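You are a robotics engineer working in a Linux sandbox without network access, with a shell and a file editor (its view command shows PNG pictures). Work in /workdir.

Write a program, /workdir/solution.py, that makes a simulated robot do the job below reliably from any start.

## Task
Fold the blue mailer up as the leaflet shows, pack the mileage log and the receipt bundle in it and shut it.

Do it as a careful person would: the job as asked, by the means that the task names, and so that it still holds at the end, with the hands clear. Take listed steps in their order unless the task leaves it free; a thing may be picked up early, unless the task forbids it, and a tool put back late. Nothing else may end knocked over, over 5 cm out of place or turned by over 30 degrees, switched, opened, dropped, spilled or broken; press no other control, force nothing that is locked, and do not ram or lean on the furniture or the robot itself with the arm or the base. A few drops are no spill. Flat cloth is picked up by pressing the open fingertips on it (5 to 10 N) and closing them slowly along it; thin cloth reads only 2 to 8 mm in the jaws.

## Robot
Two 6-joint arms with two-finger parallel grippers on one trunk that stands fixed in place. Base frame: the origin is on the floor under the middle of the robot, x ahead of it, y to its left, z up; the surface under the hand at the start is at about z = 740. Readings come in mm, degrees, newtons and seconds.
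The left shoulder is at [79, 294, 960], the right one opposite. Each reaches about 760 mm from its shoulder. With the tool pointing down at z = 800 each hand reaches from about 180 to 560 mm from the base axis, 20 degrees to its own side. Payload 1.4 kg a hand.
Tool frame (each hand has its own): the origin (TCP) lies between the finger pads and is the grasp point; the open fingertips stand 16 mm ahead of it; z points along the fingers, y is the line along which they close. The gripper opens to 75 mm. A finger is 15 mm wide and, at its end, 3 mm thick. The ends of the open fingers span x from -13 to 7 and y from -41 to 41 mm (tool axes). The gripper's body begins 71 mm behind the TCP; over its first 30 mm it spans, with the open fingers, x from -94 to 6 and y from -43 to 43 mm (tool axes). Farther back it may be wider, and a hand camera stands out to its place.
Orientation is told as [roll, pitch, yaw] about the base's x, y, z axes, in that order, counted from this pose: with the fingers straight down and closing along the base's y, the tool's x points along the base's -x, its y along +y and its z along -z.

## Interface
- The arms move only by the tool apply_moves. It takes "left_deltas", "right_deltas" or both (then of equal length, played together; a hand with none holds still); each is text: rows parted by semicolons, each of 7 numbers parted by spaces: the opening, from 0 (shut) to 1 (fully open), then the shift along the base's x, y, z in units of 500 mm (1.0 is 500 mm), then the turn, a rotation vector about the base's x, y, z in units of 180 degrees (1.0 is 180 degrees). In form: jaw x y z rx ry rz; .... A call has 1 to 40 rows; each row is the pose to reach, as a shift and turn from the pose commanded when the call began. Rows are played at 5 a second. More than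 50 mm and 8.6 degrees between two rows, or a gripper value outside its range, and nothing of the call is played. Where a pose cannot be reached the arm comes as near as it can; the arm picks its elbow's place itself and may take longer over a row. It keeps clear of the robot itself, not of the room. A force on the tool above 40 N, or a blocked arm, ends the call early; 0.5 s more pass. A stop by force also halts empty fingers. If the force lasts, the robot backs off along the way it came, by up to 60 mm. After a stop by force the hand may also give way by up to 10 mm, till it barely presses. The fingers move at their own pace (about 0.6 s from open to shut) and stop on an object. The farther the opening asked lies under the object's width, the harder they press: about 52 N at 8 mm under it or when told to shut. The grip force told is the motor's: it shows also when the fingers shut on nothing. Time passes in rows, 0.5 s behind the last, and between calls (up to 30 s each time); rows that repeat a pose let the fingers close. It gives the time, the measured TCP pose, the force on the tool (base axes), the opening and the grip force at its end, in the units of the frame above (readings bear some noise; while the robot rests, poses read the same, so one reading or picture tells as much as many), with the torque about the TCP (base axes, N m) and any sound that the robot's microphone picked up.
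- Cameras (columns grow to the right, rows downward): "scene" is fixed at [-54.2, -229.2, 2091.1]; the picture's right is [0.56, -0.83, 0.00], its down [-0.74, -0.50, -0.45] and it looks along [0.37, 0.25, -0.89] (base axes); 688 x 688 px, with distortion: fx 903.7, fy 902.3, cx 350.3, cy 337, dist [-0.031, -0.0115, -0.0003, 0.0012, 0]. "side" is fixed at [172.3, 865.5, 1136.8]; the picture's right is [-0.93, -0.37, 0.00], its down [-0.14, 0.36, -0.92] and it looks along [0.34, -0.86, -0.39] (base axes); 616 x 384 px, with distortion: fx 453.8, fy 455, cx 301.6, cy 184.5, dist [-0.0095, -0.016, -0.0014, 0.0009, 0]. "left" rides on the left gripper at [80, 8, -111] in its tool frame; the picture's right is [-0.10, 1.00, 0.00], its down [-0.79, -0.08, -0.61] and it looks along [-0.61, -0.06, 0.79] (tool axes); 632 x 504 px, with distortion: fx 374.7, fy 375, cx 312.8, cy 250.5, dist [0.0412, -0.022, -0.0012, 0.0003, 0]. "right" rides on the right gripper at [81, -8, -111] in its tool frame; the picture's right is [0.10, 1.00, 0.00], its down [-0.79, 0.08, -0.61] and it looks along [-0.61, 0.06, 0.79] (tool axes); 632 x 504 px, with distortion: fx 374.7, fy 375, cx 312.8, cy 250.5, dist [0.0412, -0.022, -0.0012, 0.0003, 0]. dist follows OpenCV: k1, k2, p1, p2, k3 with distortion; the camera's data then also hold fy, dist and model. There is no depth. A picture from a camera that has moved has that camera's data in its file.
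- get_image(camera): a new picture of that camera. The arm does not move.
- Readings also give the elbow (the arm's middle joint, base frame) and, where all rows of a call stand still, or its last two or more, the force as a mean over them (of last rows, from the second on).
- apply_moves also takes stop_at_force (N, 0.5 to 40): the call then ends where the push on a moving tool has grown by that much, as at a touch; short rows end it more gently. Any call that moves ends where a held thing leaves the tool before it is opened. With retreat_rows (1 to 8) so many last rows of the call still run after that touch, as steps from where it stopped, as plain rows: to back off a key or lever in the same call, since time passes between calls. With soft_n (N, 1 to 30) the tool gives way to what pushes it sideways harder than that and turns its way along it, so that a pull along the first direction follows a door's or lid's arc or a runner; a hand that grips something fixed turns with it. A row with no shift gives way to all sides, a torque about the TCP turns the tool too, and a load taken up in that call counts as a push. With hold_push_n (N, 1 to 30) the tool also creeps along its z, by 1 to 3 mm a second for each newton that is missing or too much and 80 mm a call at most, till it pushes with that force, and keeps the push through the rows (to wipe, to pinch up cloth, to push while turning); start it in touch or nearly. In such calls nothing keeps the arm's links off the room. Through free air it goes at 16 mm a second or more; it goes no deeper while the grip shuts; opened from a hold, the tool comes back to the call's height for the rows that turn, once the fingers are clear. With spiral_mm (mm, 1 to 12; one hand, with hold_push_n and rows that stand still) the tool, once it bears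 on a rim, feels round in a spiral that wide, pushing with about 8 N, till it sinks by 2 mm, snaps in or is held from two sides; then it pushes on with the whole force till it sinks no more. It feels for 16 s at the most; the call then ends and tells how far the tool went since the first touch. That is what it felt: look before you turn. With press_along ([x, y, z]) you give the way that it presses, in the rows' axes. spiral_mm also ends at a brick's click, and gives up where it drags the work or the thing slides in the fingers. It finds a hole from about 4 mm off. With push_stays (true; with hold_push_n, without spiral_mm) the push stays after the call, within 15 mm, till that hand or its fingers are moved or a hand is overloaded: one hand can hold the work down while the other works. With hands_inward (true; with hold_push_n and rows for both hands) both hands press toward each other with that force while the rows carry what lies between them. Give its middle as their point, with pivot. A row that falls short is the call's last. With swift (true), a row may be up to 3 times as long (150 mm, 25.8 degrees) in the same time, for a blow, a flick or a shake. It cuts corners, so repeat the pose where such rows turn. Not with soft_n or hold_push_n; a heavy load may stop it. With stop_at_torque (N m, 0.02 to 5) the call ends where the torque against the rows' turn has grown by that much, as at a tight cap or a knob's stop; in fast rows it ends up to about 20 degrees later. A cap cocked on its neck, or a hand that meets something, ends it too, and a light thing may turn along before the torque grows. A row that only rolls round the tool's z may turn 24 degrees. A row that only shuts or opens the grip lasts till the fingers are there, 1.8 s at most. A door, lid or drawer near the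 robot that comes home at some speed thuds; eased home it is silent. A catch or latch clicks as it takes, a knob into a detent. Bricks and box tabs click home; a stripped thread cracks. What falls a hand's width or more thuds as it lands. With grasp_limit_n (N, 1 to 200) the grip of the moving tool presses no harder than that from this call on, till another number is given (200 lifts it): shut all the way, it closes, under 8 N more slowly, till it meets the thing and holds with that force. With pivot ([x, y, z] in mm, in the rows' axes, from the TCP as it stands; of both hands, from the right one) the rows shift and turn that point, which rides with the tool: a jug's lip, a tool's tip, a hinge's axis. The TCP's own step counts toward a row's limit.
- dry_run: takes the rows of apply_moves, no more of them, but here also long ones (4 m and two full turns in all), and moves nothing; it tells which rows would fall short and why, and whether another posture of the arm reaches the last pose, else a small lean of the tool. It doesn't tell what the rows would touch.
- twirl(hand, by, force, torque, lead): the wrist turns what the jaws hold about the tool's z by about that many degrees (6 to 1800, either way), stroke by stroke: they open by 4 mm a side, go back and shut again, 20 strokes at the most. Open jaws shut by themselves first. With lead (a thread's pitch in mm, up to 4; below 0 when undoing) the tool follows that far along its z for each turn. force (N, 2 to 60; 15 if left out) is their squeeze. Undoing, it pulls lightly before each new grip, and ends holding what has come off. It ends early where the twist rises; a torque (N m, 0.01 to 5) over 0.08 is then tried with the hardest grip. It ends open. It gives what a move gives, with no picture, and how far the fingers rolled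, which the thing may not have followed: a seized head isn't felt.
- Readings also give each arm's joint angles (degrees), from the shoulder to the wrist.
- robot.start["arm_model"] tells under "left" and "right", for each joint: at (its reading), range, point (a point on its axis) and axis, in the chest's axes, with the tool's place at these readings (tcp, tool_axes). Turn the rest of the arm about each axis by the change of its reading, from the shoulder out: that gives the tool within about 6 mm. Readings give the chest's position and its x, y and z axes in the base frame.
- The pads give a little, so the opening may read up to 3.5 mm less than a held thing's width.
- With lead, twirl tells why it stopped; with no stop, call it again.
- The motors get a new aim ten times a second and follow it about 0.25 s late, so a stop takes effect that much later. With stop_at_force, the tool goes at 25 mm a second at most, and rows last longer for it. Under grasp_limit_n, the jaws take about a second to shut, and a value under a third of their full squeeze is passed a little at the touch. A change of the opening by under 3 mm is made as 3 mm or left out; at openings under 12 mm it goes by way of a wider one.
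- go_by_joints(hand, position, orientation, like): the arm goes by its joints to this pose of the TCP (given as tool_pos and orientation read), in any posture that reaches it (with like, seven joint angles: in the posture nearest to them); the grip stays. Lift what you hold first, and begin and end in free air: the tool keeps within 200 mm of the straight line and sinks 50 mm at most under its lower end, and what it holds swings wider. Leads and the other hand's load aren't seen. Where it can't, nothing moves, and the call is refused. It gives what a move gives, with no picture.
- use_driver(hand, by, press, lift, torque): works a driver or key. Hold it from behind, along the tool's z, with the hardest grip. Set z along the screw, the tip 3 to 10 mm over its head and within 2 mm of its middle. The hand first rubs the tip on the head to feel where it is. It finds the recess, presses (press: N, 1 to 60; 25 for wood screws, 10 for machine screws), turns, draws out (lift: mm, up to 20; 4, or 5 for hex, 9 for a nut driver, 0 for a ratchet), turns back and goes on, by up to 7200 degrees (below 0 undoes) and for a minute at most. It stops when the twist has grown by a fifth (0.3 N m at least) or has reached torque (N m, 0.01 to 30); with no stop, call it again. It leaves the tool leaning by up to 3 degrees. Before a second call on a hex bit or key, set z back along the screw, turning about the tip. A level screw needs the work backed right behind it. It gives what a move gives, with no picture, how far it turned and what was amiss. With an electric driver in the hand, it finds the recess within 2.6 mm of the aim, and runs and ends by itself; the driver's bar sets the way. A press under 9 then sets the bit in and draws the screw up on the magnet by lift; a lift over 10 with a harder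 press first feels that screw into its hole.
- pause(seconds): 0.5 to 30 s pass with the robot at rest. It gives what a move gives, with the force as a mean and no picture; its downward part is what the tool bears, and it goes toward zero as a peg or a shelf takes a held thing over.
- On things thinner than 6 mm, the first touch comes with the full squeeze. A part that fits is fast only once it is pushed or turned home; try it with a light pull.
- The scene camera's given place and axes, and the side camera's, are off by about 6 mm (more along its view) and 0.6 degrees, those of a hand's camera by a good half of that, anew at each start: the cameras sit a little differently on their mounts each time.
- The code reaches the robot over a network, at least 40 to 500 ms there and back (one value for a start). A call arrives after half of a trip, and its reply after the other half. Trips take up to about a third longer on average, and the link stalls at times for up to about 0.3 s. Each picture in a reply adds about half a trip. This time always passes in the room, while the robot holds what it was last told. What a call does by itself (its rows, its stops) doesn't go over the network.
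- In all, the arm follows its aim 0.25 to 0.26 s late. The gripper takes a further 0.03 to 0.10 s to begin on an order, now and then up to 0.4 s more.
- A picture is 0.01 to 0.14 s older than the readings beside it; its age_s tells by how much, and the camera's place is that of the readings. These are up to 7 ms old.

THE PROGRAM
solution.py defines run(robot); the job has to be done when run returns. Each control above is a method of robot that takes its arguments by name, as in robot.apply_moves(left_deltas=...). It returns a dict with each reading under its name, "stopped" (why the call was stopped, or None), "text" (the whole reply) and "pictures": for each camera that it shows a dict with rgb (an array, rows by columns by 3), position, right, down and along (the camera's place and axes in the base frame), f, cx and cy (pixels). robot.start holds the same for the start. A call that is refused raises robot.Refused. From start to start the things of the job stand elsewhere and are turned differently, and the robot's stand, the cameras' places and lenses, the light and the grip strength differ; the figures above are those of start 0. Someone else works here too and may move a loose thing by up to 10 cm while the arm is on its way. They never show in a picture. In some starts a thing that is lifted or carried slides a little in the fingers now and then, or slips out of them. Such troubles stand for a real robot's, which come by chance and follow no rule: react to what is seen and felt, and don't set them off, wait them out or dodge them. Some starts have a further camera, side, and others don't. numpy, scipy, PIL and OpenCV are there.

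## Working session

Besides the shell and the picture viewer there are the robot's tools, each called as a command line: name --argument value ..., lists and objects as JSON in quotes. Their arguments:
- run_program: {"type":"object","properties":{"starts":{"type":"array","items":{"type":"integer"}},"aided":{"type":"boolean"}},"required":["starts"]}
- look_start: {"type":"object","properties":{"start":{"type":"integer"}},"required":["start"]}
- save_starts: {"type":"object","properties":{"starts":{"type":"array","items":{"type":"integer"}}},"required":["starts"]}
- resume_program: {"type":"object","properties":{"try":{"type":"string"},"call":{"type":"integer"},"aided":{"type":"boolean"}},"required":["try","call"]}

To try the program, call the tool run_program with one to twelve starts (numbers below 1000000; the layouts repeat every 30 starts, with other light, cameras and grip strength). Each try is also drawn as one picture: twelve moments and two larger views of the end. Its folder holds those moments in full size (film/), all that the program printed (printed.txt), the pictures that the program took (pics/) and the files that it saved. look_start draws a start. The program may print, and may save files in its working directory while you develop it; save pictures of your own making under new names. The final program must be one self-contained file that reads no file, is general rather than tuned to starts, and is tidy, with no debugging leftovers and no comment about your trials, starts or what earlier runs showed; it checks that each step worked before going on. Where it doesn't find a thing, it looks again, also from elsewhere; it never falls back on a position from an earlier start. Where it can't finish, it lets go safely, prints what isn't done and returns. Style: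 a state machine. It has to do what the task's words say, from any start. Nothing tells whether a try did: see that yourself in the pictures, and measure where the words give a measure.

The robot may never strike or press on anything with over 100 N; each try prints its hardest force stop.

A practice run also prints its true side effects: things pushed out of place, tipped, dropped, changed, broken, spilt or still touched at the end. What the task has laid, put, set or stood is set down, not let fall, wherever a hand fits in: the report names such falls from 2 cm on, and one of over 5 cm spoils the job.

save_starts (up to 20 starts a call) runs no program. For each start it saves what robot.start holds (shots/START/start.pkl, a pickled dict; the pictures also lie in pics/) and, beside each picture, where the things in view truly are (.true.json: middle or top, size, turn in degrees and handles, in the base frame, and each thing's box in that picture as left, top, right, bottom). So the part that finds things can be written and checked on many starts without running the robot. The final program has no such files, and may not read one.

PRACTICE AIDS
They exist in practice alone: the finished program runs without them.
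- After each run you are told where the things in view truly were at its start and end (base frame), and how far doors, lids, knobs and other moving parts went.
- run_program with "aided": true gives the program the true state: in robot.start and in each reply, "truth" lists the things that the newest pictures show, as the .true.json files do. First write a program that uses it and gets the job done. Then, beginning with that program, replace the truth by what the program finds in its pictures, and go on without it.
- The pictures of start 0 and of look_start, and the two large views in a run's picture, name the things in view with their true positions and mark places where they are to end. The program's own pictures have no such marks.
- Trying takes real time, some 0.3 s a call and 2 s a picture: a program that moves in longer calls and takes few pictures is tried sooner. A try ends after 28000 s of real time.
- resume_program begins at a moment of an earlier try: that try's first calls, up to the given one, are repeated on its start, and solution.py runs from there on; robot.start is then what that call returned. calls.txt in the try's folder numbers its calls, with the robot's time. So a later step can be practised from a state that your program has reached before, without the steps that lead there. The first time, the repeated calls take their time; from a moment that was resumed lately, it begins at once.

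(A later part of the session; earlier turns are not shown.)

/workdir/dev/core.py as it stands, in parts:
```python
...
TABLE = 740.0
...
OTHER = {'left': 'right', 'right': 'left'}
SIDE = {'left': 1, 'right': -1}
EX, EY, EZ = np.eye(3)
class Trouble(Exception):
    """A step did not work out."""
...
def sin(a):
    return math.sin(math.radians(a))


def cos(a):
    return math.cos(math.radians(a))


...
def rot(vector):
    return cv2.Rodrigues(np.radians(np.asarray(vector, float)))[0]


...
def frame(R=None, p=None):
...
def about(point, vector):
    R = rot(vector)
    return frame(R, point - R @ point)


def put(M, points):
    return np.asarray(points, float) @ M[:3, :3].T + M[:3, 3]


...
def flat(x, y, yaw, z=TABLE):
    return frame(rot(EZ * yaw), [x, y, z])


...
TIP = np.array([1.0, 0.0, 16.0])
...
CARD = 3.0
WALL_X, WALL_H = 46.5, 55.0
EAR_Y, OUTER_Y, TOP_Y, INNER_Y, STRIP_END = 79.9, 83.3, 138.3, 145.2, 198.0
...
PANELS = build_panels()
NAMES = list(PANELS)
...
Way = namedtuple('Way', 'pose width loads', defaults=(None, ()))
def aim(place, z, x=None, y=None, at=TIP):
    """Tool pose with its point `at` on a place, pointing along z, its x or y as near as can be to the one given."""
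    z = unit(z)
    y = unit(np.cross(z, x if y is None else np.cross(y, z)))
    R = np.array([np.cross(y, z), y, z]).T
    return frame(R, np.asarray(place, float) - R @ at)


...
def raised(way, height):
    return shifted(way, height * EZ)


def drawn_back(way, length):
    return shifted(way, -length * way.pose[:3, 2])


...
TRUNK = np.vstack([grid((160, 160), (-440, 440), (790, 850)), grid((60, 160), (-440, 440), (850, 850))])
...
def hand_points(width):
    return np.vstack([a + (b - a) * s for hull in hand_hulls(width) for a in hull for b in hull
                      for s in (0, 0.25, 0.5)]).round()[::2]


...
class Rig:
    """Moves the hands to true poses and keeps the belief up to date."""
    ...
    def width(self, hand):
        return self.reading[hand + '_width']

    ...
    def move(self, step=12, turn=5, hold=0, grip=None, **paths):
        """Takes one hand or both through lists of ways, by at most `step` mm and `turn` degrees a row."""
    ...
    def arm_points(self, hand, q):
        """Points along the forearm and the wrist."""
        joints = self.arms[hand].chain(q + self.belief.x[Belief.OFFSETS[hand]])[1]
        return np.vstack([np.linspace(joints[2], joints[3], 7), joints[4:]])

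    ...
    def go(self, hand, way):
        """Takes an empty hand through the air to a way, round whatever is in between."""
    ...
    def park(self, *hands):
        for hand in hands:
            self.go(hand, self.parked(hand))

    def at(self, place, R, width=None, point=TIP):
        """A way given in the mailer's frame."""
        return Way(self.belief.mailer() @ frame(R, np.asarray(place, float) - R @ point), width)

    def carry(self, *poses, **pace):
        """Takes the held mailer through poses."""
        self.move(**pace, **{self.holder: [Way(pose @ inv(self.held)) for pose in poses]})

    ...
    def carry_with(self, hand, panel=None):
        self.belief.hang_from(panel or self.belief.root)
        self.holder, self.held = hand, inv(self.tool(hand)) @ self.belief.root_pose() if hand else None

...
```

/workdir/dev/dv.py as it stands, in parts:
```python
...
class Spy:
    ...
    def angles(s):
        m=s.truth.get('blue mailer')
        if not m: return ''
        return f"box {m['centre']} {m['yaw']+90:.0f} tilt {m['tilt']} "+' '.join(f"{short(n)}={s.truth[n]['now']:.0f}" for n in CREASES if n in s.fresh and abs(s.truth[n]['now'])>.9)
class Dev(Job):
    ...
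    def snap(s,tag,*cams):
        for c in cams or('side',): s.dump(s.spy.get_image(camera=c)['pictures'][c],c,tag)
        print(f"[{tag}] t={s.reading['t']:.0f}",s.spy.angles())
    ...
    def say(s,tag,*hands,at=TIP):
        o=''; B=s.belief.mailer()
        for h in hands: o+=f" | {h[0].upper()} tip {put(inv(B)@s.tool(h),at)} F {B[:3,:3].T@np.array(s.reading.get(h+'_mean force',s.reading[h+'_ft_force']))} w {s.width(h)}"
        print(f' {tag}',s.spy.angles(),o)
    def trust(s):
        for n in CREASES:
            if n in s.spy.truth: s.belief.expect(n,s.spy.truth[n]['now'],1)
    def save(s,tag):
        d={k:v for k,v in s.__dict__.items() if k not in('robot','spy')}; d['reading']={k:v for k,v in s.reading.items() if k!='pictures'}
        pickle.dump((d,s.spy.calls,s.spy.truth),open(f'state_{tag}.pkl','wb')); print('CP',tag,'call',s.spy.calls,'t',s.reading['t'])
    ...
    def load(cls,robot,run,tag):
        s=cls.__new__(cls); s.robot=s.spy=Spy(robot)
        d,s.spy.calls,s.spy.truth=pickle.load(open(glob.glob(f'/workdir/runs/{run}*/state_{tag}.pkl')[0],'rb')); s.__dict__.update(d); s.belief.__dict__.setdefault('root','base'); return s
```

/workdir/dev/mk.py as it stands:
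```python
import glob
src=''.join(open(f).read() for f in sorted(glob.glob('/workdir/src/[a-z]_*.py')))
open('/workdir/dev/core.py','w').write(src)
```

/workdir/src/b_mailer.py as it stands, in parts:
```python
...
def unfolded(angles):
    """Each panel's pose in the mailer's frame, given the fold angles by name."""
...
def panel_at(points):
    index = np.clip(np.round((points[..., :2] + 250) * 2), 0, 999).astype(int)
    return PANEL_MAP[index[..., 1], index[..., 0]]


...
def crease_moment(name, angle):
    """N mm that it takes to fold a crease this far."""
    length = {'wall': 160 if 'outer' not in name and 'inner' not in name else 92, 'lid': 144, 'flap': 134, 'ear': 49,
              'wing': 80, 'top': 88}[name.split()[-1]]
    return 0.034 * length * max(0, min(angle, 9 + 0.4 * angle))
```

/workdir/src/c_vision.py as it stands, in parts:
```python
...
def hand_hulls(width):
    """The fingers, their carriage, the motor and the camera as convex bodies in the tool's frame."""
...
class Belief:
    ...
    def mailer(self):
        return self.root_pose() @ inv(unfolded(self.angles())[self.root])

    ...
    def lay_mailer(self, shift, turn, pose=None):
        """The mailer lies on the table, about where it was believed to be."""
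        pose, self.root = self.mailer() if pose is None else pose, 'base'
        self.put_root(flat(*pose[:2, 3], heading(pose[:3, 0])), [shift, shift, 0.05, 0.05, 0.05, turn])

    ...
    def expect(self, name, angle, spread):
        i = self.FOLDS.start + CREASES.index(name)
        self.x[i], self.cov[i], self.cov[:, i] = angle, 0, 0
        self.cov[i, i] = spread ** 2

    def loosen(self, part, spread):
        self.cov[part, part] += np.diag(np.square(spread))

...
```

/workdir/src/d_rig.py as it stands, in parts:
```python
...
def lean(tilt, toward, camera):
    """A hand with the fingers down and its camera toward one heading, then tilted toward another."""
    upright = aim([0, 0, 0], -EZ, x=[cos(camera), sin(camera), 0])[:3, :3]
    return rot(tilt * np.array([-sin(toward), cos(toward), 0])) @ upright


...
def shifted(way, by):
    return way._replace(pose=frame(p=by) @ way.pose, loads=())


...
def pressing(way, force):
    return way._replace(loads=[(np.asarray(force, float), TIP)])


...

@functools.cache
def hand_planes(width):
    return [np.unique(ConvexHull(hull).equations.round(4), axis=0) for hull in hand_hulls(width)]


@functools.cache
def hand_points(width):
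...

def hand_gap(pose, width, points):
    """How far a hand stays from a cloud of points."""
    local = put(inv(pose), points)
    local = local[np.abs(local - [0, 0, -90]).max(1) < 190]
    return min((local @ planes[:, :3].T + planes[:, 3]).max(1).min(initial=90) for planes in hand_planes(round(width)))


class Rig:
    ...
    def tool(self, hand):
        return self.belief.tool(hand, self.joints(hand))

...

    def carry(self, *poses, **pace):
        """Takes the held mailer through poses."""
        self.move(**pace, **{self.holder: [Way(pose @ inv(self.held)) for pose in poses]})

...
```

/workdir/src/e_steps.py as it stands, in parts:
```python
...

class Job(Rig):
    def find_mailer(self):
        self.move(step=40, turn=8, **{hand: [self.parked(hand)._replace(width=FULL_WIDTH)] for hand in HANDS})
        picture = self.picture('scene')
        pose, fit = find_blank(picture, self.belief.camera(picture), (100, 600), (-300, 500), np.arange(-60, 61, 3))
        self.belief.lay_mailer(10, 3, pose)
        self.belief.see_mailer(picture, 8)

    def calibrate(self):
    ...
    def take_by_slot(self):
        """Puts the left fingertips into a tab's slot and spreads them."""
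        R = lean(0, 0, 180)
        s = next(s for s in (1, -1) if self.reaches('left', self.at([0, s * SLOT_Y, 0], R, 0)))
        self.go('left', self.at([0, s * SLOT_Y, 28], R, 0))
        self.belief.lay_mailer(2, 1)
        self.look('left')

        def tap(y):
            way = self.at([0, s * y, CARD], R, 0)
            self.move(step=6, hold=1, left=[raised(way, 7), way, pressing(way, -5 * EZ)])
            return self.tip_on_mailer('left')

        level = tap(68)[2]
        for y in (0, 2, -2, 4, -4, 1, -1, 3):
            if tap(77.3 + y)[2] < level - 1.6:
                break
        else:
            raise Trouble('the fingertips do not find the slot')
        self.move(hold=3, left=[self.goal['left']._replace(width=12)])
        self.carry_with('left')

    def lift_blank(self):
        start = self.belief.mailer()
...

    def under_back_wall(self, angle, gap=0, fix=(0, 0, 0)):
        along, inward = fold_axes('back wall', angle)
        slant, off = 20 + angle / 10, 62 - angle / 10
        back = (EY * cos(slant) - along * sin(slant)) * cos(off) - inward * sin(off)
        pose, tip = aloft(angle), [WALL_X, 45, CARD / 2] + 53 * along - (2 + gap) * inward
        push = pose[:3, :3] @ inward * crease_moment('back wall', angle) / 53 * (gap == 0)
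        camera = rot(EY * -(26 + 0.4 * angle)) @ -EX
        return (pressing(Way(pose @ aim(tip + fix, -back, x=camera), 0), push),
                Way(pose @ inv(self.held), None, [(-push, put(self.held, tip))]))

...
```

View /workdir/pics/v.png

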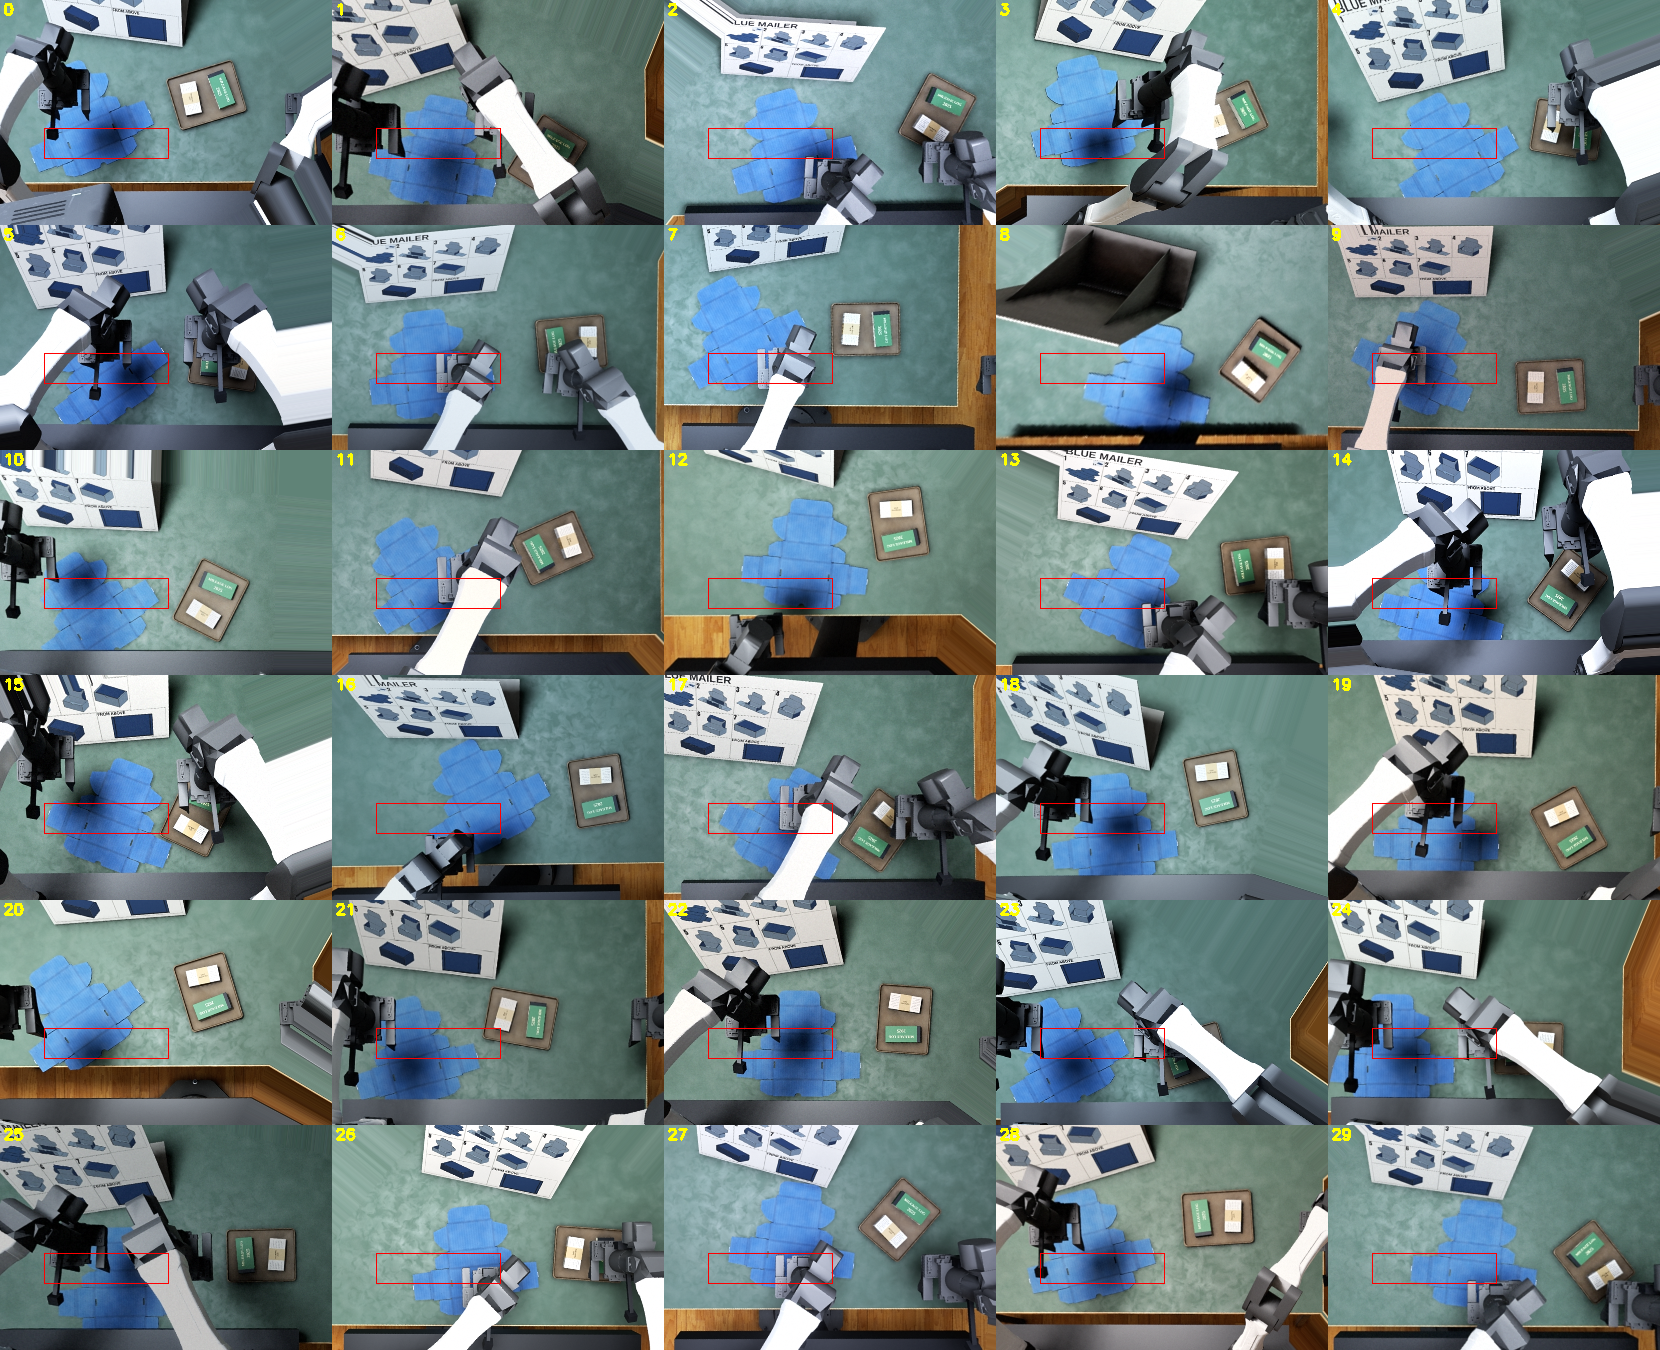

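```bash
cd /workdir; python3 - <<'E'
import re
p='src/e_steps.py'; s=open(p).read()
s=s.replace('''class Job(Rig):''','''def front_wall_pose(angle):
    """Where the front wall is held while the base is turned up against it by this angle."""
    s = angle / 135
    return frame(rot(EZ * (44 + 22 * s)) @ rot(EY * (30 - 8 * s)) @ rot(EX * (33 + 16 * s)), [425, 40, 975])


def folded(name, angle):
    return unfolded({name: angle})[name]


class Job(Rig):''')
s=s.replace('''    def under_back_wall(self''','''    def leave_slot(self):
        """The fingertips are wedged in the slot: rocking pries them out."""
        way = self.goal['left']
        for angle in (16, 24, 32, 40):
            self.move(step=6, hold=1, left=[raised(way._replace(pose=way.pose @ about(TIP, EX * angle)), angle / 2.4)])
            if self.width('left') > 5:
                return self.move(left=[drawn_back(self.goal['left'], 30)])
        raise Trouble('the fingertips stay in the slot')

    def pinch_strip(self, hand):
        s = SIDE[hand]
        R = aim([0, 0, 0], -s * EY, x=-EX)[:3, :3]
        self.go(hand, self.at([-15, s * 230, CARD / 2], R, 50))
        self.move(step=10, hold=1, **{hand: [self.at([-15, s * 185, CARD / 2], R, 50),
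                                             self.at([-15, s * 135, CARD / 2], R, 26)]})
        self.grip(hand, 0)

    def grip(self, hand, width):
        self.move(hold=3, **{hand: [self.goal[hand]._replace(width=width)]})

    def pinch_front_wall(self):
        self.grip('right', 16)
        R = aim([0, 0, 0], [cos(20), sin(20), 0], x=-EY)[:3, :3]
        self.move(step=8, hold=1, right=[self.at([-WALL_X - 16, -25, CARD / 2], R)])
        self.grip('right', 0)
        self.carry_with('right', 'front wall')

    def turn_front_wall(self, angles, strip):
        self.move(step=12, turn=5, right=[Way(front_wall_pose(a) @ inv(self.held)) for a in angles],
                  left=[Way(front_wall_pose(a) @ inv(folded('front wall', a)) @ strip) for a in angles])
        self.belief.expect('front wall', angles[-1], 4)

    def under_back_wall(self''')
open(p,'w').write(s)
E
cd dev; cat > exp.py <<'E'
from dv import *
def run(robot):
    g=Dev.load(robot,'040','back'); b=g.belief
    def look(c,r=25): b.loosen(b.PLACE,[3,3,3,2,2,2]); g.look(c,r)
    g.move(left=[drawn_back(g.goal['left'],60)]); g.park('left')
    g.carry(front_wall_pose(0),step=20,turn=6); g.snap('pose'); b.expect('back wall',78,6); look('scene')
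    g.pinch_strip('left'); g.snap('strip'); g.say('','left','right')
    g.pinch_front_wall(); g.snap('regrip'); g.say('','left','right'); g.save('regrip')
    strip=inv(b.mailer())@g.goal['left'].pose
    for A in([10,20,30,45,60],[75,90],[105,115],[125],[135],[120,100,80,70]):
        g.turn_front_wall(A,strip); g.snap(A[-1]); g.say('','left','right')
    g.grip('left',30); g.move(left=[drawn_back(g.goal['left'],90)]); g.snap('free','side','scene'); g.trust(); g.save('front')
E
python3 mk.py; python3 fake.py 2>&1 | tail -30
```

```text
pose t=148  R [-28.6   0.9  -2.5] q[ 47   3 120  -3  91 -51]: b=-4f fw=-6f lfe=-2f gap 238
strip t=157  L [-15.  135.    1.5] q[ -1 -12 126  26  37  78]: low=-2f lwt=-2f liw=-2f  R [-28.6   0.9  -2.5] q[ 47   3 120  -3  91 -51]: b=-4f fw=-6f lfe=-2f gap 61
 t=157  L [-15.  135.    1.5] q[ -1 -12 126  26  37  78]: low=-2f lwt=-2f liw=-2f  R [-28.6   0.9  -2.5] q[ 47   3 120  -3  91 -51]: b=-4f fw=-6f lfe=-2f gap 61
regrip t=162  L [ 65.3 138.6   5.8] q[ -1 -12 126  26  37  78]:   R [-28.6   0.9  -2.5] q[ 33  -6 136 -18  63 -58]: b=-4f fw=-6f lfe=-2f gap 114
 t=162  L [ 65.3 138.6   5.8] q[ -1 -12 126  26  37  78]:   R [-28.6   0.9  -2.5] q[ 33  -6 136 -18  63 -58]: b=-4f fw=-6f lfe=-2f gap 114
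Traceback (most recent call last):
  File "/workdir/dev/fake.py", line 36, in <module>
    import exp; exp.FAKE=True; t=time.time(); exp.run(Fake()); print('cpu',round(time.time()-t,1))
                                              ~~~~~~~^^^^^^^^
  File "/workdir/dev/exp.py", line 11, in run
    g.turn_front_wall(A,strip); g.snap(A[-1]); g.say('','left','right')
    ~~~~~~~~~~~~~~~~~^^^^^^^^^
  File "/workdir/dev/core.py", line 921, in turn_front_wall
    self.move(step=12, turn=5, right=[Way(front_wall_pose(a) @ inv(self.held)) for a in angles],
    ~~~~~~~~~^^^^^^^^^^^^^^^^^^^^^^^^^^^^^^^^^^^^^^^^^^^^^^^^^^^^^^^^^^^^^^^^^^^^^^^^^^^^^^^^^^^
  File "/workdir/dev/core.py", line 687, in move
    q = self.order_for(hand, way, last[hand][2])
  File "/workdir/dev/core.py", line 676, in order_for
    raise Trouble(f'the {hand} hand cannot reach {way.pose[:3, 3].round()}')
core.Trouble: the left hand cannot reach [ 437.  139. 1133.]
```

```bash
cd /workdir; python3 - <<'E'
p='src/e_steps.py'; s=open(p).read()
s=s.replace('''        self.grip('right', 16)
''','''        self.carry_with('left')
        self.grip('right', 16)
''')
open(p,'w').write(s)
E
cd dev; python3 mk.py; python3 fake.py 2>&1 | awk '!/^ t=/' | tail -30
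```

```text
pose t=148  R [-28.6   0.9  -2.5] q[ 47   3 120  -3  91 -51]: b=-4f fw=-6f lfe=-2f gap 238
strip t=157  L [-15.  135.    1.5] q[ -1 -12 126  26  37  78]: low=-2f lwt=-2f liw=-2f  R [-28.6   0.9  -2.5] q[ 47   3 120  -3  91 -51]: b=-4f fw=-6f lfe=-2f gap 61
regrip t=162  L [-15.  135.    1.5] q[ -1 -12 126  26  37  78]: low=-2f lwt=-2f liw=-2f  R [-62.5 -25.    1.5] q[ 33  -6 136 -18  63 -58]: fw=-2f gap 114
60 t=165  L [-15.  135.    1.5] q[ 13 -12 106  38  55  34]: low=-1f lwt=-2f liw=-2f  R [-54.5 -25.   15.4] q[ 26  -2 137 -27  48 -55]: fw=-2f gap 99
90 t=167  L [-15.  135.    1.5] q[ 24 -10  96  44  67  13]: low=-2f lwt=-2f liw=-2f  R [-46.5 -25.   17.5] q[ 23   2 137 -32  41 -52]: fw=-2f gap 105
115 t=169  L [-15.  135.    1.5] q[34 -8 90 49 78 -4]: low=-1f lwt=-2f liw=-2f  R [-39.7 -25.   16. ] q[ 20   5 136 -36  35 -50]: fw=-2f gap 102
125 t=170  L [-15.  135.    1.5] q[ 37  -7  88  50  82 -11]: low=-2f lwt=-2f liw=-2f  R [-37.3 -25.   14.6] q[ 19   7 136 -38  32 -49]: fw=-2f l=-13m tf=-25m rlw=1m gap 102
135 t=171  L [-15.  135.    1.5] q[ 41  -6  86  51  85 -18]: low=-2f lwt=-2f liw=-2f  R [-35.2 -25.   12.8] q[ 19   8 135 -40  30 -47]: fw=-2f bw=-7b l=-31m tf=-19m rlw=-6c gap 99
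70 t=175  L [-15.  135.    1.5] q[ 16 -11 102  40  59  27]: low=-2f lwt=-2f liw=-2f  R [-52.  -25.   16.5] q[ 25   0 137 -29  45 -54]: fw=-2f gap 98
free t=179  L [-15.  225.    1.5] q[  4 -16  92  62  51  16]:   R [-52.  -25.   16.5] q[ 25   0 137 -29  45 -54]: fw=-2f gap 160
cpu 0.3
```

resume_program --try "040_start27" --call 63 --aided true

```text
start 27: the program ran to its end; ended at 180 s after 29 calls; force stops 0; side effects: records box front is still touched; picture: runs/043_start27/film.png
truly, at the start (base frame, mm): blue mailer middle [377.0, 93.0, 741.0], turned -98.0 degrees; mileage log middle [536.0, -284.0, 752.0], turned -127.0 degrees; blue mailer inside top [381.0, 93.0, 743.0], turned -98.0 degrees; receipt bundle middle [461.0, -219.0, 752.0], turned -136.0 degrees; blue mailer front wall middle [304.0, 103.0, 741.0], turned to 0.0 degrees (shut 90.0, open 0.0); blue mailer right front ear middle [292.0, 4.0, 741.0], turned to -0.0 degrees (shut 90.0, open 0.0); blue mailer right outer wall middle [362.0, -17.0, 741.0], turned to -0.0 degrees (shut 90.0, open 0.0); blue mailer left front ear middle [319.0, 202.0, 741.0], turned to -0.0 degrees (shut 90.0, open 0.0); blue mailer back wall middle [451.0, 83.0, 741.0], turned to -0.0 degrees (shut 90.0, open 0.0); blue mailer left outer wall middle [392.0, 203.0, 741.0], turned to -0.0 degrees (shut 90.0, open 0.0); blue mailer right wall top middle [358.0, -47.0, 741.0], turned to -0.0 degrees (shut 90.0, open 0.0); blue mailer right back ear middle [436.0, -15.0, 741.0], turned to 0.0 degrees (shut 90.0, open 0.0); blue mailer left wall top middle [396.0, 234.0, 741.0], turned to -0.0 degrees (shut 90.0, open 0.0); blue mailer right inner wall middle [354.0, -77.0, 741.0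], turned to -0.0 degrees (shut 90.0, open 0.0); blue mailer left back ear middle [462.0, 183.0, 741.0], turned to 0.0 degrees (shut 90.0, open 0.0); blue mailer left inner wall middle [400.0, 264.0, 741.0], turned to -0.0 degrees (shut 90.0, open 0.0)
truly, at the end (base frame, mm): blue mailer middle [450.0, 17.0, 1006.0], turned -56.0 degrees; mileage log middle [536.0, -284.0, 752.0], turned -127.0 degrees; blue mailer inside top [453.0, 17.0, 1009.0], turned -56.0 degrees; receipt bundle middle [461.0, -219.0, 752.0], turned -136.0 degrees; blue mailer front wall middle [395.0, -17.0, 1003.0], turned to 59.1 degrees (shut 90.0, open 0.0); blue mailer left inner wall middle [373.0, 131.0, 1110.0], turned to -0.1 degrees (shut 90.0, open 0.0); blue mailer right front ear middle [440.0, -83.0, 943.0], turned to 0.0 degrees (shut 90.0, open 0.0); blue mailer left wall top middle [386.0, 111.0, 1091.0], turned to 0.2 degrees (shut 90.0, open 0.0); blue mailer right outer wall middle [499.0, -57.0, 940.0], turned to -0.3 degrees (shut 90.0, open 0.0); blue mailer back wall middle [498.0, 16.0, 1044.0], turned to 70.2 degrees (shut 90.0, open 0.0); blue mailer left front ear middle [350.0, 51.0, 1062.0], turned to -1.5 degrees (shut 90.0, open 0.0); blue mailer left outer wall middle [400.0, 91.0, 1073.0], turned to 1.1 degrees (shut 90.0, open 0.0); blue mailer right wall top middle [513.0, -78.0, 922.0], turned to -0.0 degrees (shut 90.0, open 0.0); blue mailer right back ear middle [545.0, -48.0, 983.0], turned to -7.7 degrees (shut 90.0, open 0.0); blue mailer lid middle [518.0, -22.0, 1102.0], turned to -1.1 degrees (shut 90.0, open 0.0); blue mailer right inner wall middle [526.0, -97.0, 904.0], turned to -0.0 degrees (shut 90.0, open 0.0)
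truly, parts that move: blue mailer front wall turns from 90 (shut) to 0 (open) degrees: 0 at the start, 0 to 133.9 on the way, 59.1 at the end; blue mailer right front ear turns from 90 (shut) to 0 (open) degrees: -0 at the start, -0 to -0 on the way, 0 at the end; blue mailer right outer wall turns from 90 (shut) to 0 (open) degrees: -0 at the start, -0.3 to -0 on the way, -0.3 at the end; blue mailer left front ear turns from 90 (shut) to 0 (open) degrees: -0 at the start, -1.7 to -0 on the way, -1.5 at the end; blue mailer back wall turns from 90 (shut) to 0 (open) degrees: -0 at the start, -0.1 to 144.7 on the way, 70.2 at the end; blue mailer left outer wall turns from 90 (shut) to 0 (open) degrees: -0 at the start, -2.7 to 1.7 on the way, 1.1 at the end; blue mailer right wall top turns from 90 (shut) to 0 (open) degrees: -0 at the start, -0 to -0 on the way, -0 at the end; blue mailer right back ear turns from 90 (shut) to 0 (open) degrees: 0 at the start, -7.7 to 0 on the way, -7.7 at the end
```

```bash
cd /workdir; ./lg | cut -c1-230; python3 dev/sheet.py -c side,scene -n 4 -w 400
```

```text
/workdir/runs/043_start27
[pose] t=148 box [425.0, 28.0, 974.0] 19 tilt 46 bw=75 lbe=-8 rbe=-8
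  look 24 scene 282/285 at [420.7  27.7 971.9] 40 tilt 46 bw=76 lbe=-8 rbe=-8 | TRUE box [425.0, 28.0, 974.0] 19 tilt 46 bw=75 lbe=-8 rbe=-8
[strip] t=157 box [425.0, 28.0, 974.0] 20 tilt 46 bw=75 lbe=-8 low=-1 rbe=-8
  box [425.0, 28.0, 974.0] 20 tilt 46 bw=75 lbe=-8 low=-1 rbe=-8  | L tip [-15.6 138.1   2.4] F [0.6 1.1 0.4] w 2.4 | R tip [-20.9   5.2  -0.9] F [-0.6 -1.3 -0.6] w 2.2
[regrip] t=162 box [426.0, 28.0, 974.0] 20 tilt 46 bw=75 lbe=-8 rbe=-8
  box [426.0, 28.0, 974.0] 20 tilt 46 bw=75 lbe=-8 rbe=-8  | L tip [-15.6 138.1   2.4] F [-0.1  0.2  0.2] w 2.4 | R tip [-60.3 -24.4  -1.5] F [1.1 1.1 0.2] w 2.2
CP regrip call 76 t 162.3
[60] t=166 box [449.0, 19.0, 1012.0] 32 tilt 41 fw=58 bw=75 lbe=-8 low=1 lwt=1 rbe=-8
  box [449.0, 19.0, 1012.0] 32 tilt 41 fw=58 bw=75 lbe=-8 low=1 lwt=1 rbe=-8  | L tip [-11.8 137.    2.4] F [-2.1 -0.  -2.1] w 2.4 | R tip [-56.  -24.4  11.9] F [-0.1  0.1 -1.1] w 2.2
[90] t=168 box [446.0, -2.0, 1023.0] 36 tilt 64 fw=89 bw=75 lbe=-8 low=1 rbe=-8
  box [446.0, -2.0, 1023.0] 36 tilt 64 fw=89 bw=75 lbe=-8 low=1 rbe=-8  | L tip [ -9.2 135.    2.3] F [ 3.5  2.2 -1. ] w 2.4 | R tip [-49.6 -24.4  15.3] F [ 1.7  0.1 -0.6] w 2.2
[115] t=169 box [438.0, -19.0, 1026.0] 39 tilt 83 fw=114 bw=64 lbe=-8 low=2 rbe=-8
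  box [438.0, -19.0, 1026.0] 39 tilt 83 fw=114 bw=64 lbe=-8 low=2 rbe=-8  | L tip [-10.5 136.2  -0.1] F [-1.7 -0.  -1.4] w 2.4 | R tip [-43.5 -24.4  15.3] F [-0.8  0.2  1.7] w 2.2
[125] t=171 box [434.0, -26.0, 1026.0] 40 tilt 91 fw=124 bw=52 l=-1 lbe=-8 low=1 rbe=-8
  box [434.0, -26.0, 1026.0] 40 tilt 91 fw=124 bw=52 l=-1 lbe=-8 low=1 rbe=-8  | L tip [-10.8 136.3  -1.3] F [-4.5  0.2  0.1] w 2.4 | R tip [-41.1 -24.4  14.5] F [-0.6  1.1  1. ] w 2.2
[135] t=172 box [430.0, -32.0, 1025.0] 41 tilt 98 fw=134 bw=38 lfe=-2 lbe=-8 low=1 rbe=-8
  box [430.0, -32.0, 1025.0] 41 tilt 98 fw=134 bw=38 lfe=-2 lbe=-8 low=1 rbe=-8  | L tip [-10.8 136.5  -1.8] F [ 3.3  0.7 -1.4] w 2.4 | R tip [-39.  -24.4  13.4] F [0.5 0.4 2. ] w 2.2
[70] t=175 box [448.0, 10.0, 1014.0] 34 tilt 50 fw=72 bw=70 lfe=-2 lbe=-8 rbe=-8
  box [448.0, 10.0, 1014.0] 34 tilt 50 fw=72 bw=70 lfe=-2 lbe=-8 rbe=-8  | L tip [ -9.6 136.4   3.5] F [ 2.  -0.1  1.6] w 2.4 | R tip [-54.1 -24.4  13.4] F [-0.7 -0.5 -0.5] w 2.2
[free] t=179 box [450.0, 17.0, 1006.0] 34 tilt 43 fw=59 bw=70 l=-1 lfe=-2 low=1 rbe=-8
CP front call 92 t 179.1
/workdir/runs/043_start27
```

View /workdir/pics/v.png

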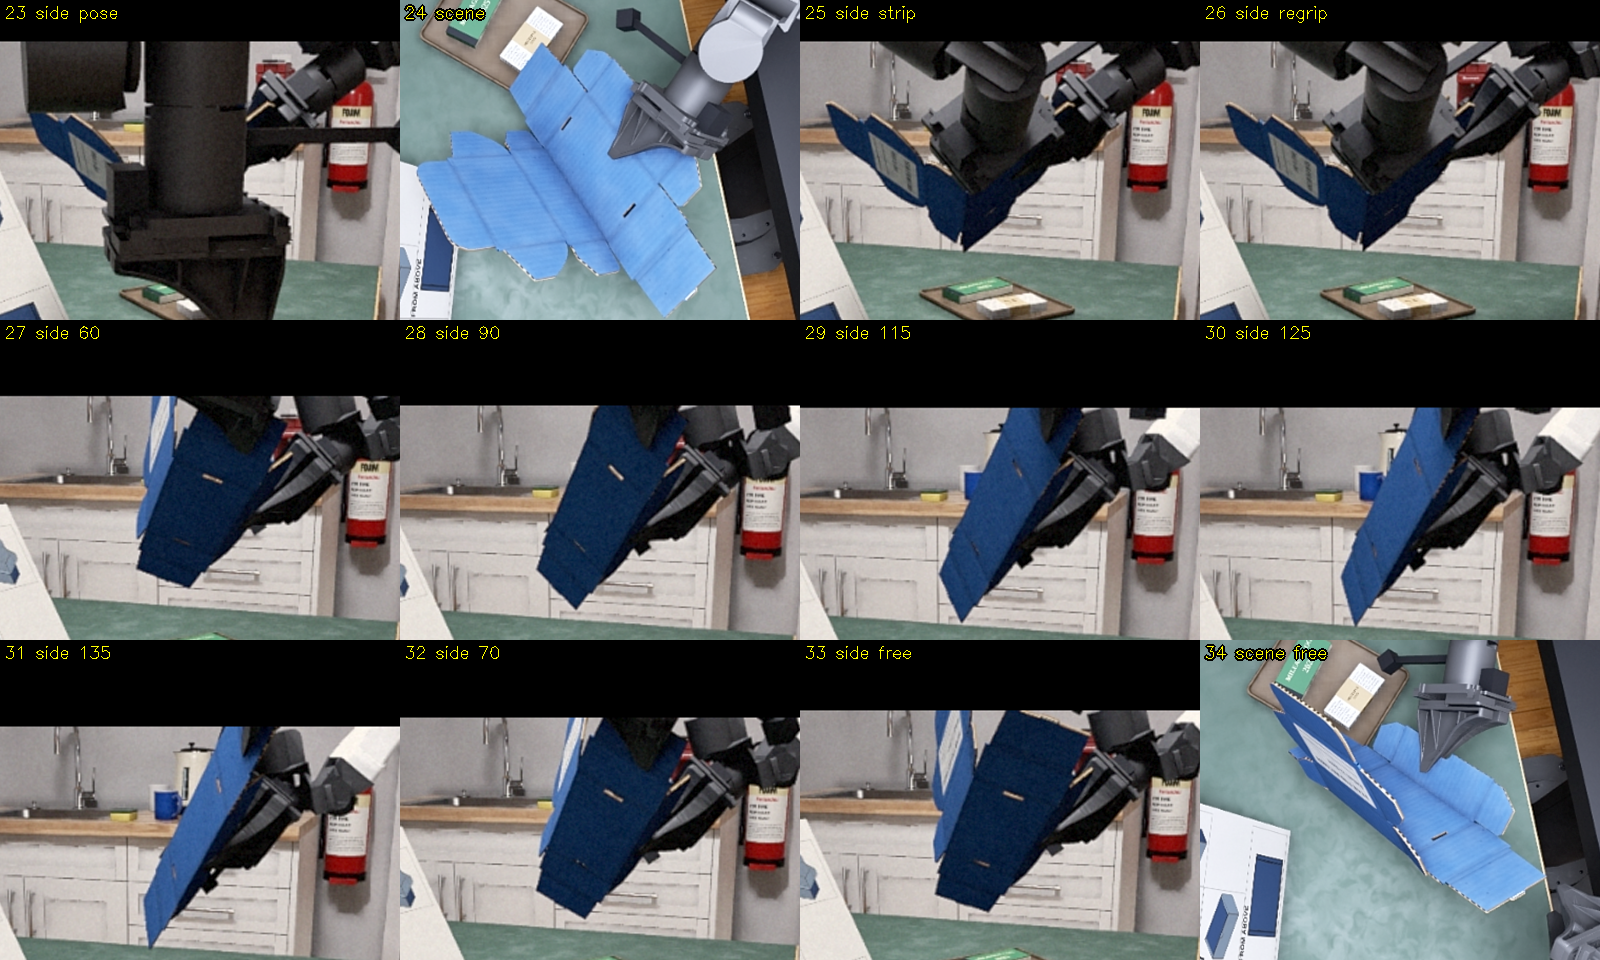

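```bash
cd /workdir; python3 - <<'E'
p='src/d_rig.py'; s=open(p).read()
s=s.replace('''def hand_gap(''','''@functools.cache
def finger_points(width):
    return np.vstack([np.linspace(a, b, 50) for hull in hand_hulls(width)[:2] for a, b in itertools.combinations(hull, 2)])


def hand_gap(''')
s=s.replace('''    def carry(self, *poses''','''    def against(self, name, angle, spot, R, gap=0, angles=None):
        """The way in which shut fingers, turned as R in the mailer's frame, push a panel to an angle from outside.
        The spot is a point of the panel as it lies flat."""
        panel = unfolded({**self.belief.angles(), **(angles or {}), name: angle})[name]
        pose = frame(R, put(panel, [*spot, 0]) - R @ TIP)
        points = put(inv(panel) @ pose, finger_points(0))
        points = points[(panel_at(points) == NAMES.index(name)) & (points[:, 2] < 30)]
        first = points[points[:, 2].argmax()]
        pose = self.belief.mailer() @ frame(p=-panel[:3, 2] * (first[2] + gap)) @ pose
        lever = (first - PANELS[name].hinge) @ PANELS[name].out
        force = self.belief.mailer()[:3, :3] @ panel[:3, 2] * crease_moment(name, angle) / lever
        return Way(pose, 0, [] if gap else [(force, TIP)])

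    def miss(self, hand):
        """How far the fingertips are from where they should be."""
        return put(self.goal[hand].pose, TIP) - put(self.tool(hand), TIP)

    def insist(self, hand, within=2.0, most=15.0):
        """Makes up for what the soft arm still lacks."""
        goal, extra = self.goal[hand], np.zeros(3)
        for _ in range(4):
            if norm(self.miss(hand)) < within:
                break
            extra += 0.9 * self.miss(hand)
            extra *= min(1, most / norm(extra))
            self.move(hold=1, **{hand: [goal._replace(pose=frame(p=extra) @ goal.pose)]})
            self.goal[hand] = goal

    def carry(self, *poses''')
open(p,'w').write(s)
p='src/e_steps.py'; s=open(p).read()
s=s.replace('''    def under_back_wall(self''','''    def set_down(self, place):
        upright = place @ folded('front wall', 90)
        self.carry(frame(p=130 * EZ) @ upright, frame(p=55 * EZ) @ upright, step=20, turn=6)
        self.carry(upright, step=8)
        self.move(hold=2, right=[pressing(self.goal['right'], -10 * EZ)])
        self.belief.expect('front wall', 90, 3)
        self.belief.lay_mailer(3, 2)
        self.holder = None

    def ear_way(self, hand, wall, angle, gap=0):
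        s = SIDE[hand]
        toward = s * (110 if wall == 'front' else 90 + 0.27 * angle)
        spot = [(WALL_X + 24) * (-1 if wall == 'front' else 1), s * (EAR_Y + 31)]
        return self.against(f'{hand} {wall} ear', angle, spot, lean(52, toward, toward + s * 90), gap)

    def under_back_wall(self''')
open(p,'w').write(s)
E
cd dev; cat > exp.py <<'E'
from dv import *
def run(robot):
    g=Dev.load(robot,'043','front'); b=g.belief
    g.park('left'); g.set_down(flat(335,165,0)); b.expect('back wall',72,6); g.look('scene'); g.snap('down'); g.say('','right'); g.save('down')
    for wall in('back','front'):
        w=g.ear_way('left',wall,-8,12)
        g.go('left',drawn_back(w,45)); g.look('left'); g.say('pre','left'); g.move(left=[g.ear_way('left',wall,-8,12)]); g.snap('by')
        for A in([0,15,30,45],[60,75,90],[105,118,130]):
            g.move(left=[g.ear_way('left',wall,a) for a in A],step=8,hold=1); b.expect(f'left {wall} ear',A[-1],1); g.snap(A[-1]); print('miss',g.miss('left'),g.miss('right'))
        g.insist('left'); g.snap('insist'); print('miss',g.miss('left'),g.miss('right'))
        g.move(left=[drawn_back(shifted(g.goal['left'],[0,0,0]),75)],step=10); b.expect(f'left {wall} ear',68,12); g.snap('off'); g.look('left')
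    g.look('scene'); g.save('ears')
E
python3 mk.py; python3 fake.py 2>&1 | awk '!/^ t=|^miss/' | cut -c1-200 | tail -30
```

```text
TRUNK left [260.  289.2 771.2]
TRUNK left [266.9 290.7 771.4]
TRUNK left [273.8 292.2 771.6]
TRUNK left [279.1 292.9 771.8]
TRUNK left [284.5 293.6 772.1]
TRUNK left [289.9 294.3 772.3]
TRUNK left [295.9 292.8 772.8]
TRUNK left [301.9 291.3 773.2]
TRUNK left [306.7 288.1 773.8]
TRUNK left [311.5 284.8 774.4]
TRUNK left [311.5 284.8 774.4]
45 t=213  L [-28.2 105.5  25.5] q[-26  34 133  18  38 -11]: lfe=-0f  R [-49.6 -24.4  15.3] q[ 61  57  76  38  80 -26]: fw=-5f gap 74
TRUNK left [314.2 280.6 774.8]
90 t=215  L [-15.5  84.3  25.5] q[-21  33 135  12  37  -2]: lfe=1f  R [-49.6 -24.4  15.3] q[ 61  57  76  38  80 -26]: fw=-5f gap 51
TRUNK left [307.9 239.9 777.3]
TRUNK left [305.1 236.8 777. ]
TRUNK left [302.4 233.7 776.7]
TRUNK left [302.4 233.7 776.7]
130 t=218  L [-18.6  64.9  25.5] q[-17  32 140   7  37   4]: lfe=-0f  R [-49.6 -24.4  15.3] q[ 61  57  76  38  80 -26]: fw=-5f gap 34
insist t=218  L [-18.6  64.9  25.5] q[-17  32 140   7  37   4]: lfe=-0f  R [-49.6 -24.4  15.3] q[ 61  57  76  38  80 -26]: fw=-5f gap 34
TRUNK left [301.7 242.1 781.9]
TRUNK left [301.  250.6 787.1]
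TRUNK left [300.3 259.  792.4]
TRUNK left [299.6 267.4 797.6]
TRUNK left [299.  275.8 802.8]
TRUNK left [298.3 284.3 808. ]
TRUNK left [297.6 292.7 813.2]
TRUNK left [296.9 301.1 818.5]
off t=220  L [-38.8 120.4  71.7] q[-31  25 132  34  40 -17]:   R [-49.6 -24.4  15.3] q[ 61  57  76  38  80 -26]: fw=-5f gap 59
cpu 0.3
```

```bash
cd /workdir/dev; sed -i 's/flat(335,165,0)/flat(375,150,-15)/' exp.py; python3 fake.py 2>&1 | awk '!/^ t=|^miss/' | cut -c1-200 | tail -30
```

```text
down t=192  R [-49.6 -24.4  15.3] q[ 57  60  70  39  84 -14]: fw=-5f gap 82
Traceback (most recent call last):
  File "/workdir/dev/fake.py", line 36, in <module>
    import exp; exp.FAKE=True; t=time.time(); exp.run(Fake()); print('cpu',round(time.time()-t,1))
                                              ~~~~~~~^^^^^^^^
  File "/workdir/dev/exp.py", line 7, in run
    g.go('left',drawn_back(w,45)); g.look('left'); g.say('pre','left'); g.move(left=[g.ear_way('left',wall,-8,12)]); g.snap('by')
    ~~~~^^^^^^^^^^^^^^^^^^^^^^^^^
  File "/workdir/dev/core.py", line 773, in go
    raise Trouble(f'the {hand} hand finds no clear way to {way.pose[:3, 3].round()}')
core.Trouble: the left hand finds no clear way to [496. 278. 793.]
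```

```bash
cd /workdir/dev; cat > dbg.py <<'E'
import core
from core import *
old=Rig.route_gap
def rg(self,hand,route,width,things):
    other=OTHER[hand]; beside=put(self.tool(other),hand_points(round(self.told_width[other]))); other_arm=self.arm_points(other,self.told_joints[other]); G=[]
    for q in route:
        pose,arm=self.belief.tool(hand,q),self.arm_points(hand,q)
        G.append([hand_gap(pose,width,things),hand_gap(pose,width,TRUNK)-14,hand_gap(pose,width,beside)-14,hand_gap(pose,width,other_arm)-55,put(pose,hand_points(round(width)))[:,2].min()-TABLE,cdist(arm,things).min()-45,cdist(arm,beside).min()-55,cdist(arm,other_arm).min()-100])
    G=np.array(G); r=old(self,hand,route,width,things); rg.n+=1
    if rg.n<12: print(hand,len(route),G.min(0).round(),G.argmin(0),round(r),route[-1].round())
    return r
rg.n=0; Rig.route_gap=rg
exec(open('fake.py').read())
E
python3 dbg.py 2>&1 | cut -c1-200 | head -14
```

```text
left 9 [ 29.  76.  76.  35. 194. 127. 307. 351.] [1 0 0 0 8 1 0 0] 29 [-31.   4. 107.  67.  91.  -1.]
down t=192  R [-49.6 -24.4  15.3] q[ 57  60  70  39  84 -14]: fw=-5f gap 82
 t=192  R [-49.6 -24.4  15.3] q[ 57  60  70  39  84 -14]: fw=-5f gap 82
Traceback (most recent call last):
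  File "/workdir/dev/dbg.py", line 13, in <module>
    exec(open('fake.py').read())
    ~~~~^^^^^^^^^^^^^^^^^^^^^^^^
  File "<string>", line 36, in <module>
  File "/workdir/dev/exp.py", line 7, in run
    g.go('left',drawn_back(w,45)); g.look('left'); g.say('pre','left'); g.move(left=[g.ear_way('left',wall,-8,12)]); g.snap('by')
    ~~~~^^^^^^^^^^^^^^^^^^^^^^^^^
  File "/workdir/dev/core.py", line 773, in go
    raise Trouble(f'the {hand} hand finds no clear way to {way.pose[:3, 3].round()}')
core.Trouble: the left hand finds no clear way to [496. 278. 793.]
```

```bash
cd /workdir; python3 - <<'E'
p='src/e_steps.py'; s=open(p).read()
s=s.replace("[cos(20), sin(20), 0], x=-EY","[cos(22), sin(22), 0], x=-EY").replace("[-WALL_X - 16, -25, CARD / 2]","[-WALL_X - 16, -48, CARD / 2]")
s=s.replace('''        toward = s * (110 if wall == 'front' else 90 + 0.27 * angle)
''','''        toward = s * (95 + 0.23 * angle)
        R = lean(48, s * 90, s * 90) if wall == 'front' else lean(52, toward, toward + s * 90)
''').replace("lean(52, toward, toward + s * 90), gap)","R, gap)")
open(p,'w').write(s)
E
cd dev; cat > exp.py <<'E'
from dv import *
def run(robot):
    g=Dev.load(robot,'040','back'); b=g.belief
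    def look(c,r=25): b.loosen(b.PLACE,[3,3,3,2,2,2]); g.look(c,r)
    g.move(left=[drawn_back(g.goal['left'],60)]); g.park('left')
    g.carry(front_wall_pose(0),step=20,turn=6); b.expect('back wall',78,6); look('scene')
    g.pinch_strip('left'); g.pinch_front_wall()
    strip=inv(b.mailer())@g.goal['left'].pose
    g.turn_front_wall(range(10,136,5),strip); g.snap('135'); g.turn_front_wall([120,100,80,70],strip)
    g.grip('left',30); g.move(left=[drawn_back(g.goal['left'],90)]); b.expect('back wall',72,6); b.expect('front wall',62,6); g.look('scene'); g.save('front')
    g.park('left'); g.set_down(flat(350,165,0)); b.expect('back wall',72,6); g.look('scene'); g.snap('down'); g.say('','right'); g.save('down')
    for wall in('back','front'):
        w=g.ear_way('left',wall,-8,12)
        g.go('left',drawn_back(w,45)); g.look('left'); g.say('pre','left'); g.move(left=[g.ear_way('left',wall,-8,12)]); g.snap('by')
        for A in([0,15,30,45],[60,75,90],[105,118,130]):
            g.move(left=[g.ear_way('left',wall,a) for a in A],step=8,hold=1); b.expect(f'left {wall} ear',A[-1],1); g.snap(A[-1]); print('miss',g.miss('left'),g.miss('right'))
        g.insist('left'); g.snap('insist'); print('miss',g.miss('left'),g.miss('right'))
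        g.move(left=[drawn_back(shifted(g.goal['left'],[0,0,0]),75)],step=10); b.expect(f'left {wall} ear',68,12); g.snap('off'); g.look('left')
    g.look('scene'); g.save('ears')
E
python3 mk.py; python3 fake.py 2>&1 | awk '!/^ t=|^miss/' | cut -c1-200 | tail -30
```

```text
135 t=169  L [-15.  135.    1.5] q[ 41  -6  86  51  85 -18]: low=-2f lwt=-2f liw=-2f  R [-35.2 -48.   12.8] q[ 15  14 135 -47  26 -46]: b=5f fw=-2f bw=-7b l=-33m tf=-19m rbe=-4b rlw=-25m gap 116
down t=189  R [-46.5 -48.   17.5] q[ 57  53  84  33  79 -29]: fw=-2f gap 102
pre t=192  L [ 80.2 142.4  42.9] q[-20  58  77  63  42 -27]:   R [-46.5 -48.   17.5] q[ 57  53  84  33  79 -29]: fw=-2f gap 117
by t=193  L [ 82.1 107.   15.2] q[-16  59  83  52  40 -20]:   R [-46.5 -48.   17.5] q[ 57  53  84  33  79 -29]: fw=-2f gap 101
45 t=196  L [ 37.5 106.5  29.6] q[-19  43 111  31  38  -7]: lbe=0f  R [-46.5 -48.   17.5] q[ 57  53  84  33  79 -29]: fw=-2f gap 90
90 t=198  L [24.4 84.7 33.9] q[-18  34 129   6  38  12]: lbe=1f  R [-46.5 -48.   17.5] q[ 57  53  84  33  79 -29]: fw=-2f gap 69
130 t=201  L [29.6 62.1 32.2] q[-13  31 140 -19  42  32]: lbe=0f  R [-46.5 -48.   17.5] q[ 57  53  84  33  79 -29]: fw=-2f gap 44
insist t=201  L [29.6 62.1 32.2] q[-13  31 140 -19  42  32]: lbe=0f  R [-46.5 -48.   17.5] q[ 57  53  84  33  79 -29]: fw=-2f gap 44
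off t=203  L [ -4.2 110.6  78.4] q[-26  19 139   9  39  14]:   R [-46.5 -48.   17.5] q[ 57  53  84  33  79 -29]: fw=-2f gap 62
Traceback (most recent call last):
  File "/workdir/dev/fake.py", line 36, in <module>
    import exp; exp.FAKE=True; t=time.time(); exp.run(Fake()); print('cpu',round(time.time()-t,1))
                                              ~~~~~~~^^^^^^^^
  File "/workdir/dev/exp.py", line 14, in run
    g.go('left',drawn_back(w,45)); g.look('left'); g.say('pre','left'); g.move(left=[g.ear_way('left',wall,-8,12)]); g.snap('by')
    ~~~~^^^^^^^^^^^^^^^^^^^^^^^^^
  File "/workdir/dev/core.py", line 773, in go
    raise Trouble(f'the {hand} hand finds no clear way to {way.pose[:3, 3].round()}')
core.Trouble: the left hand finds no clear way to [278. 317. 807.]
```

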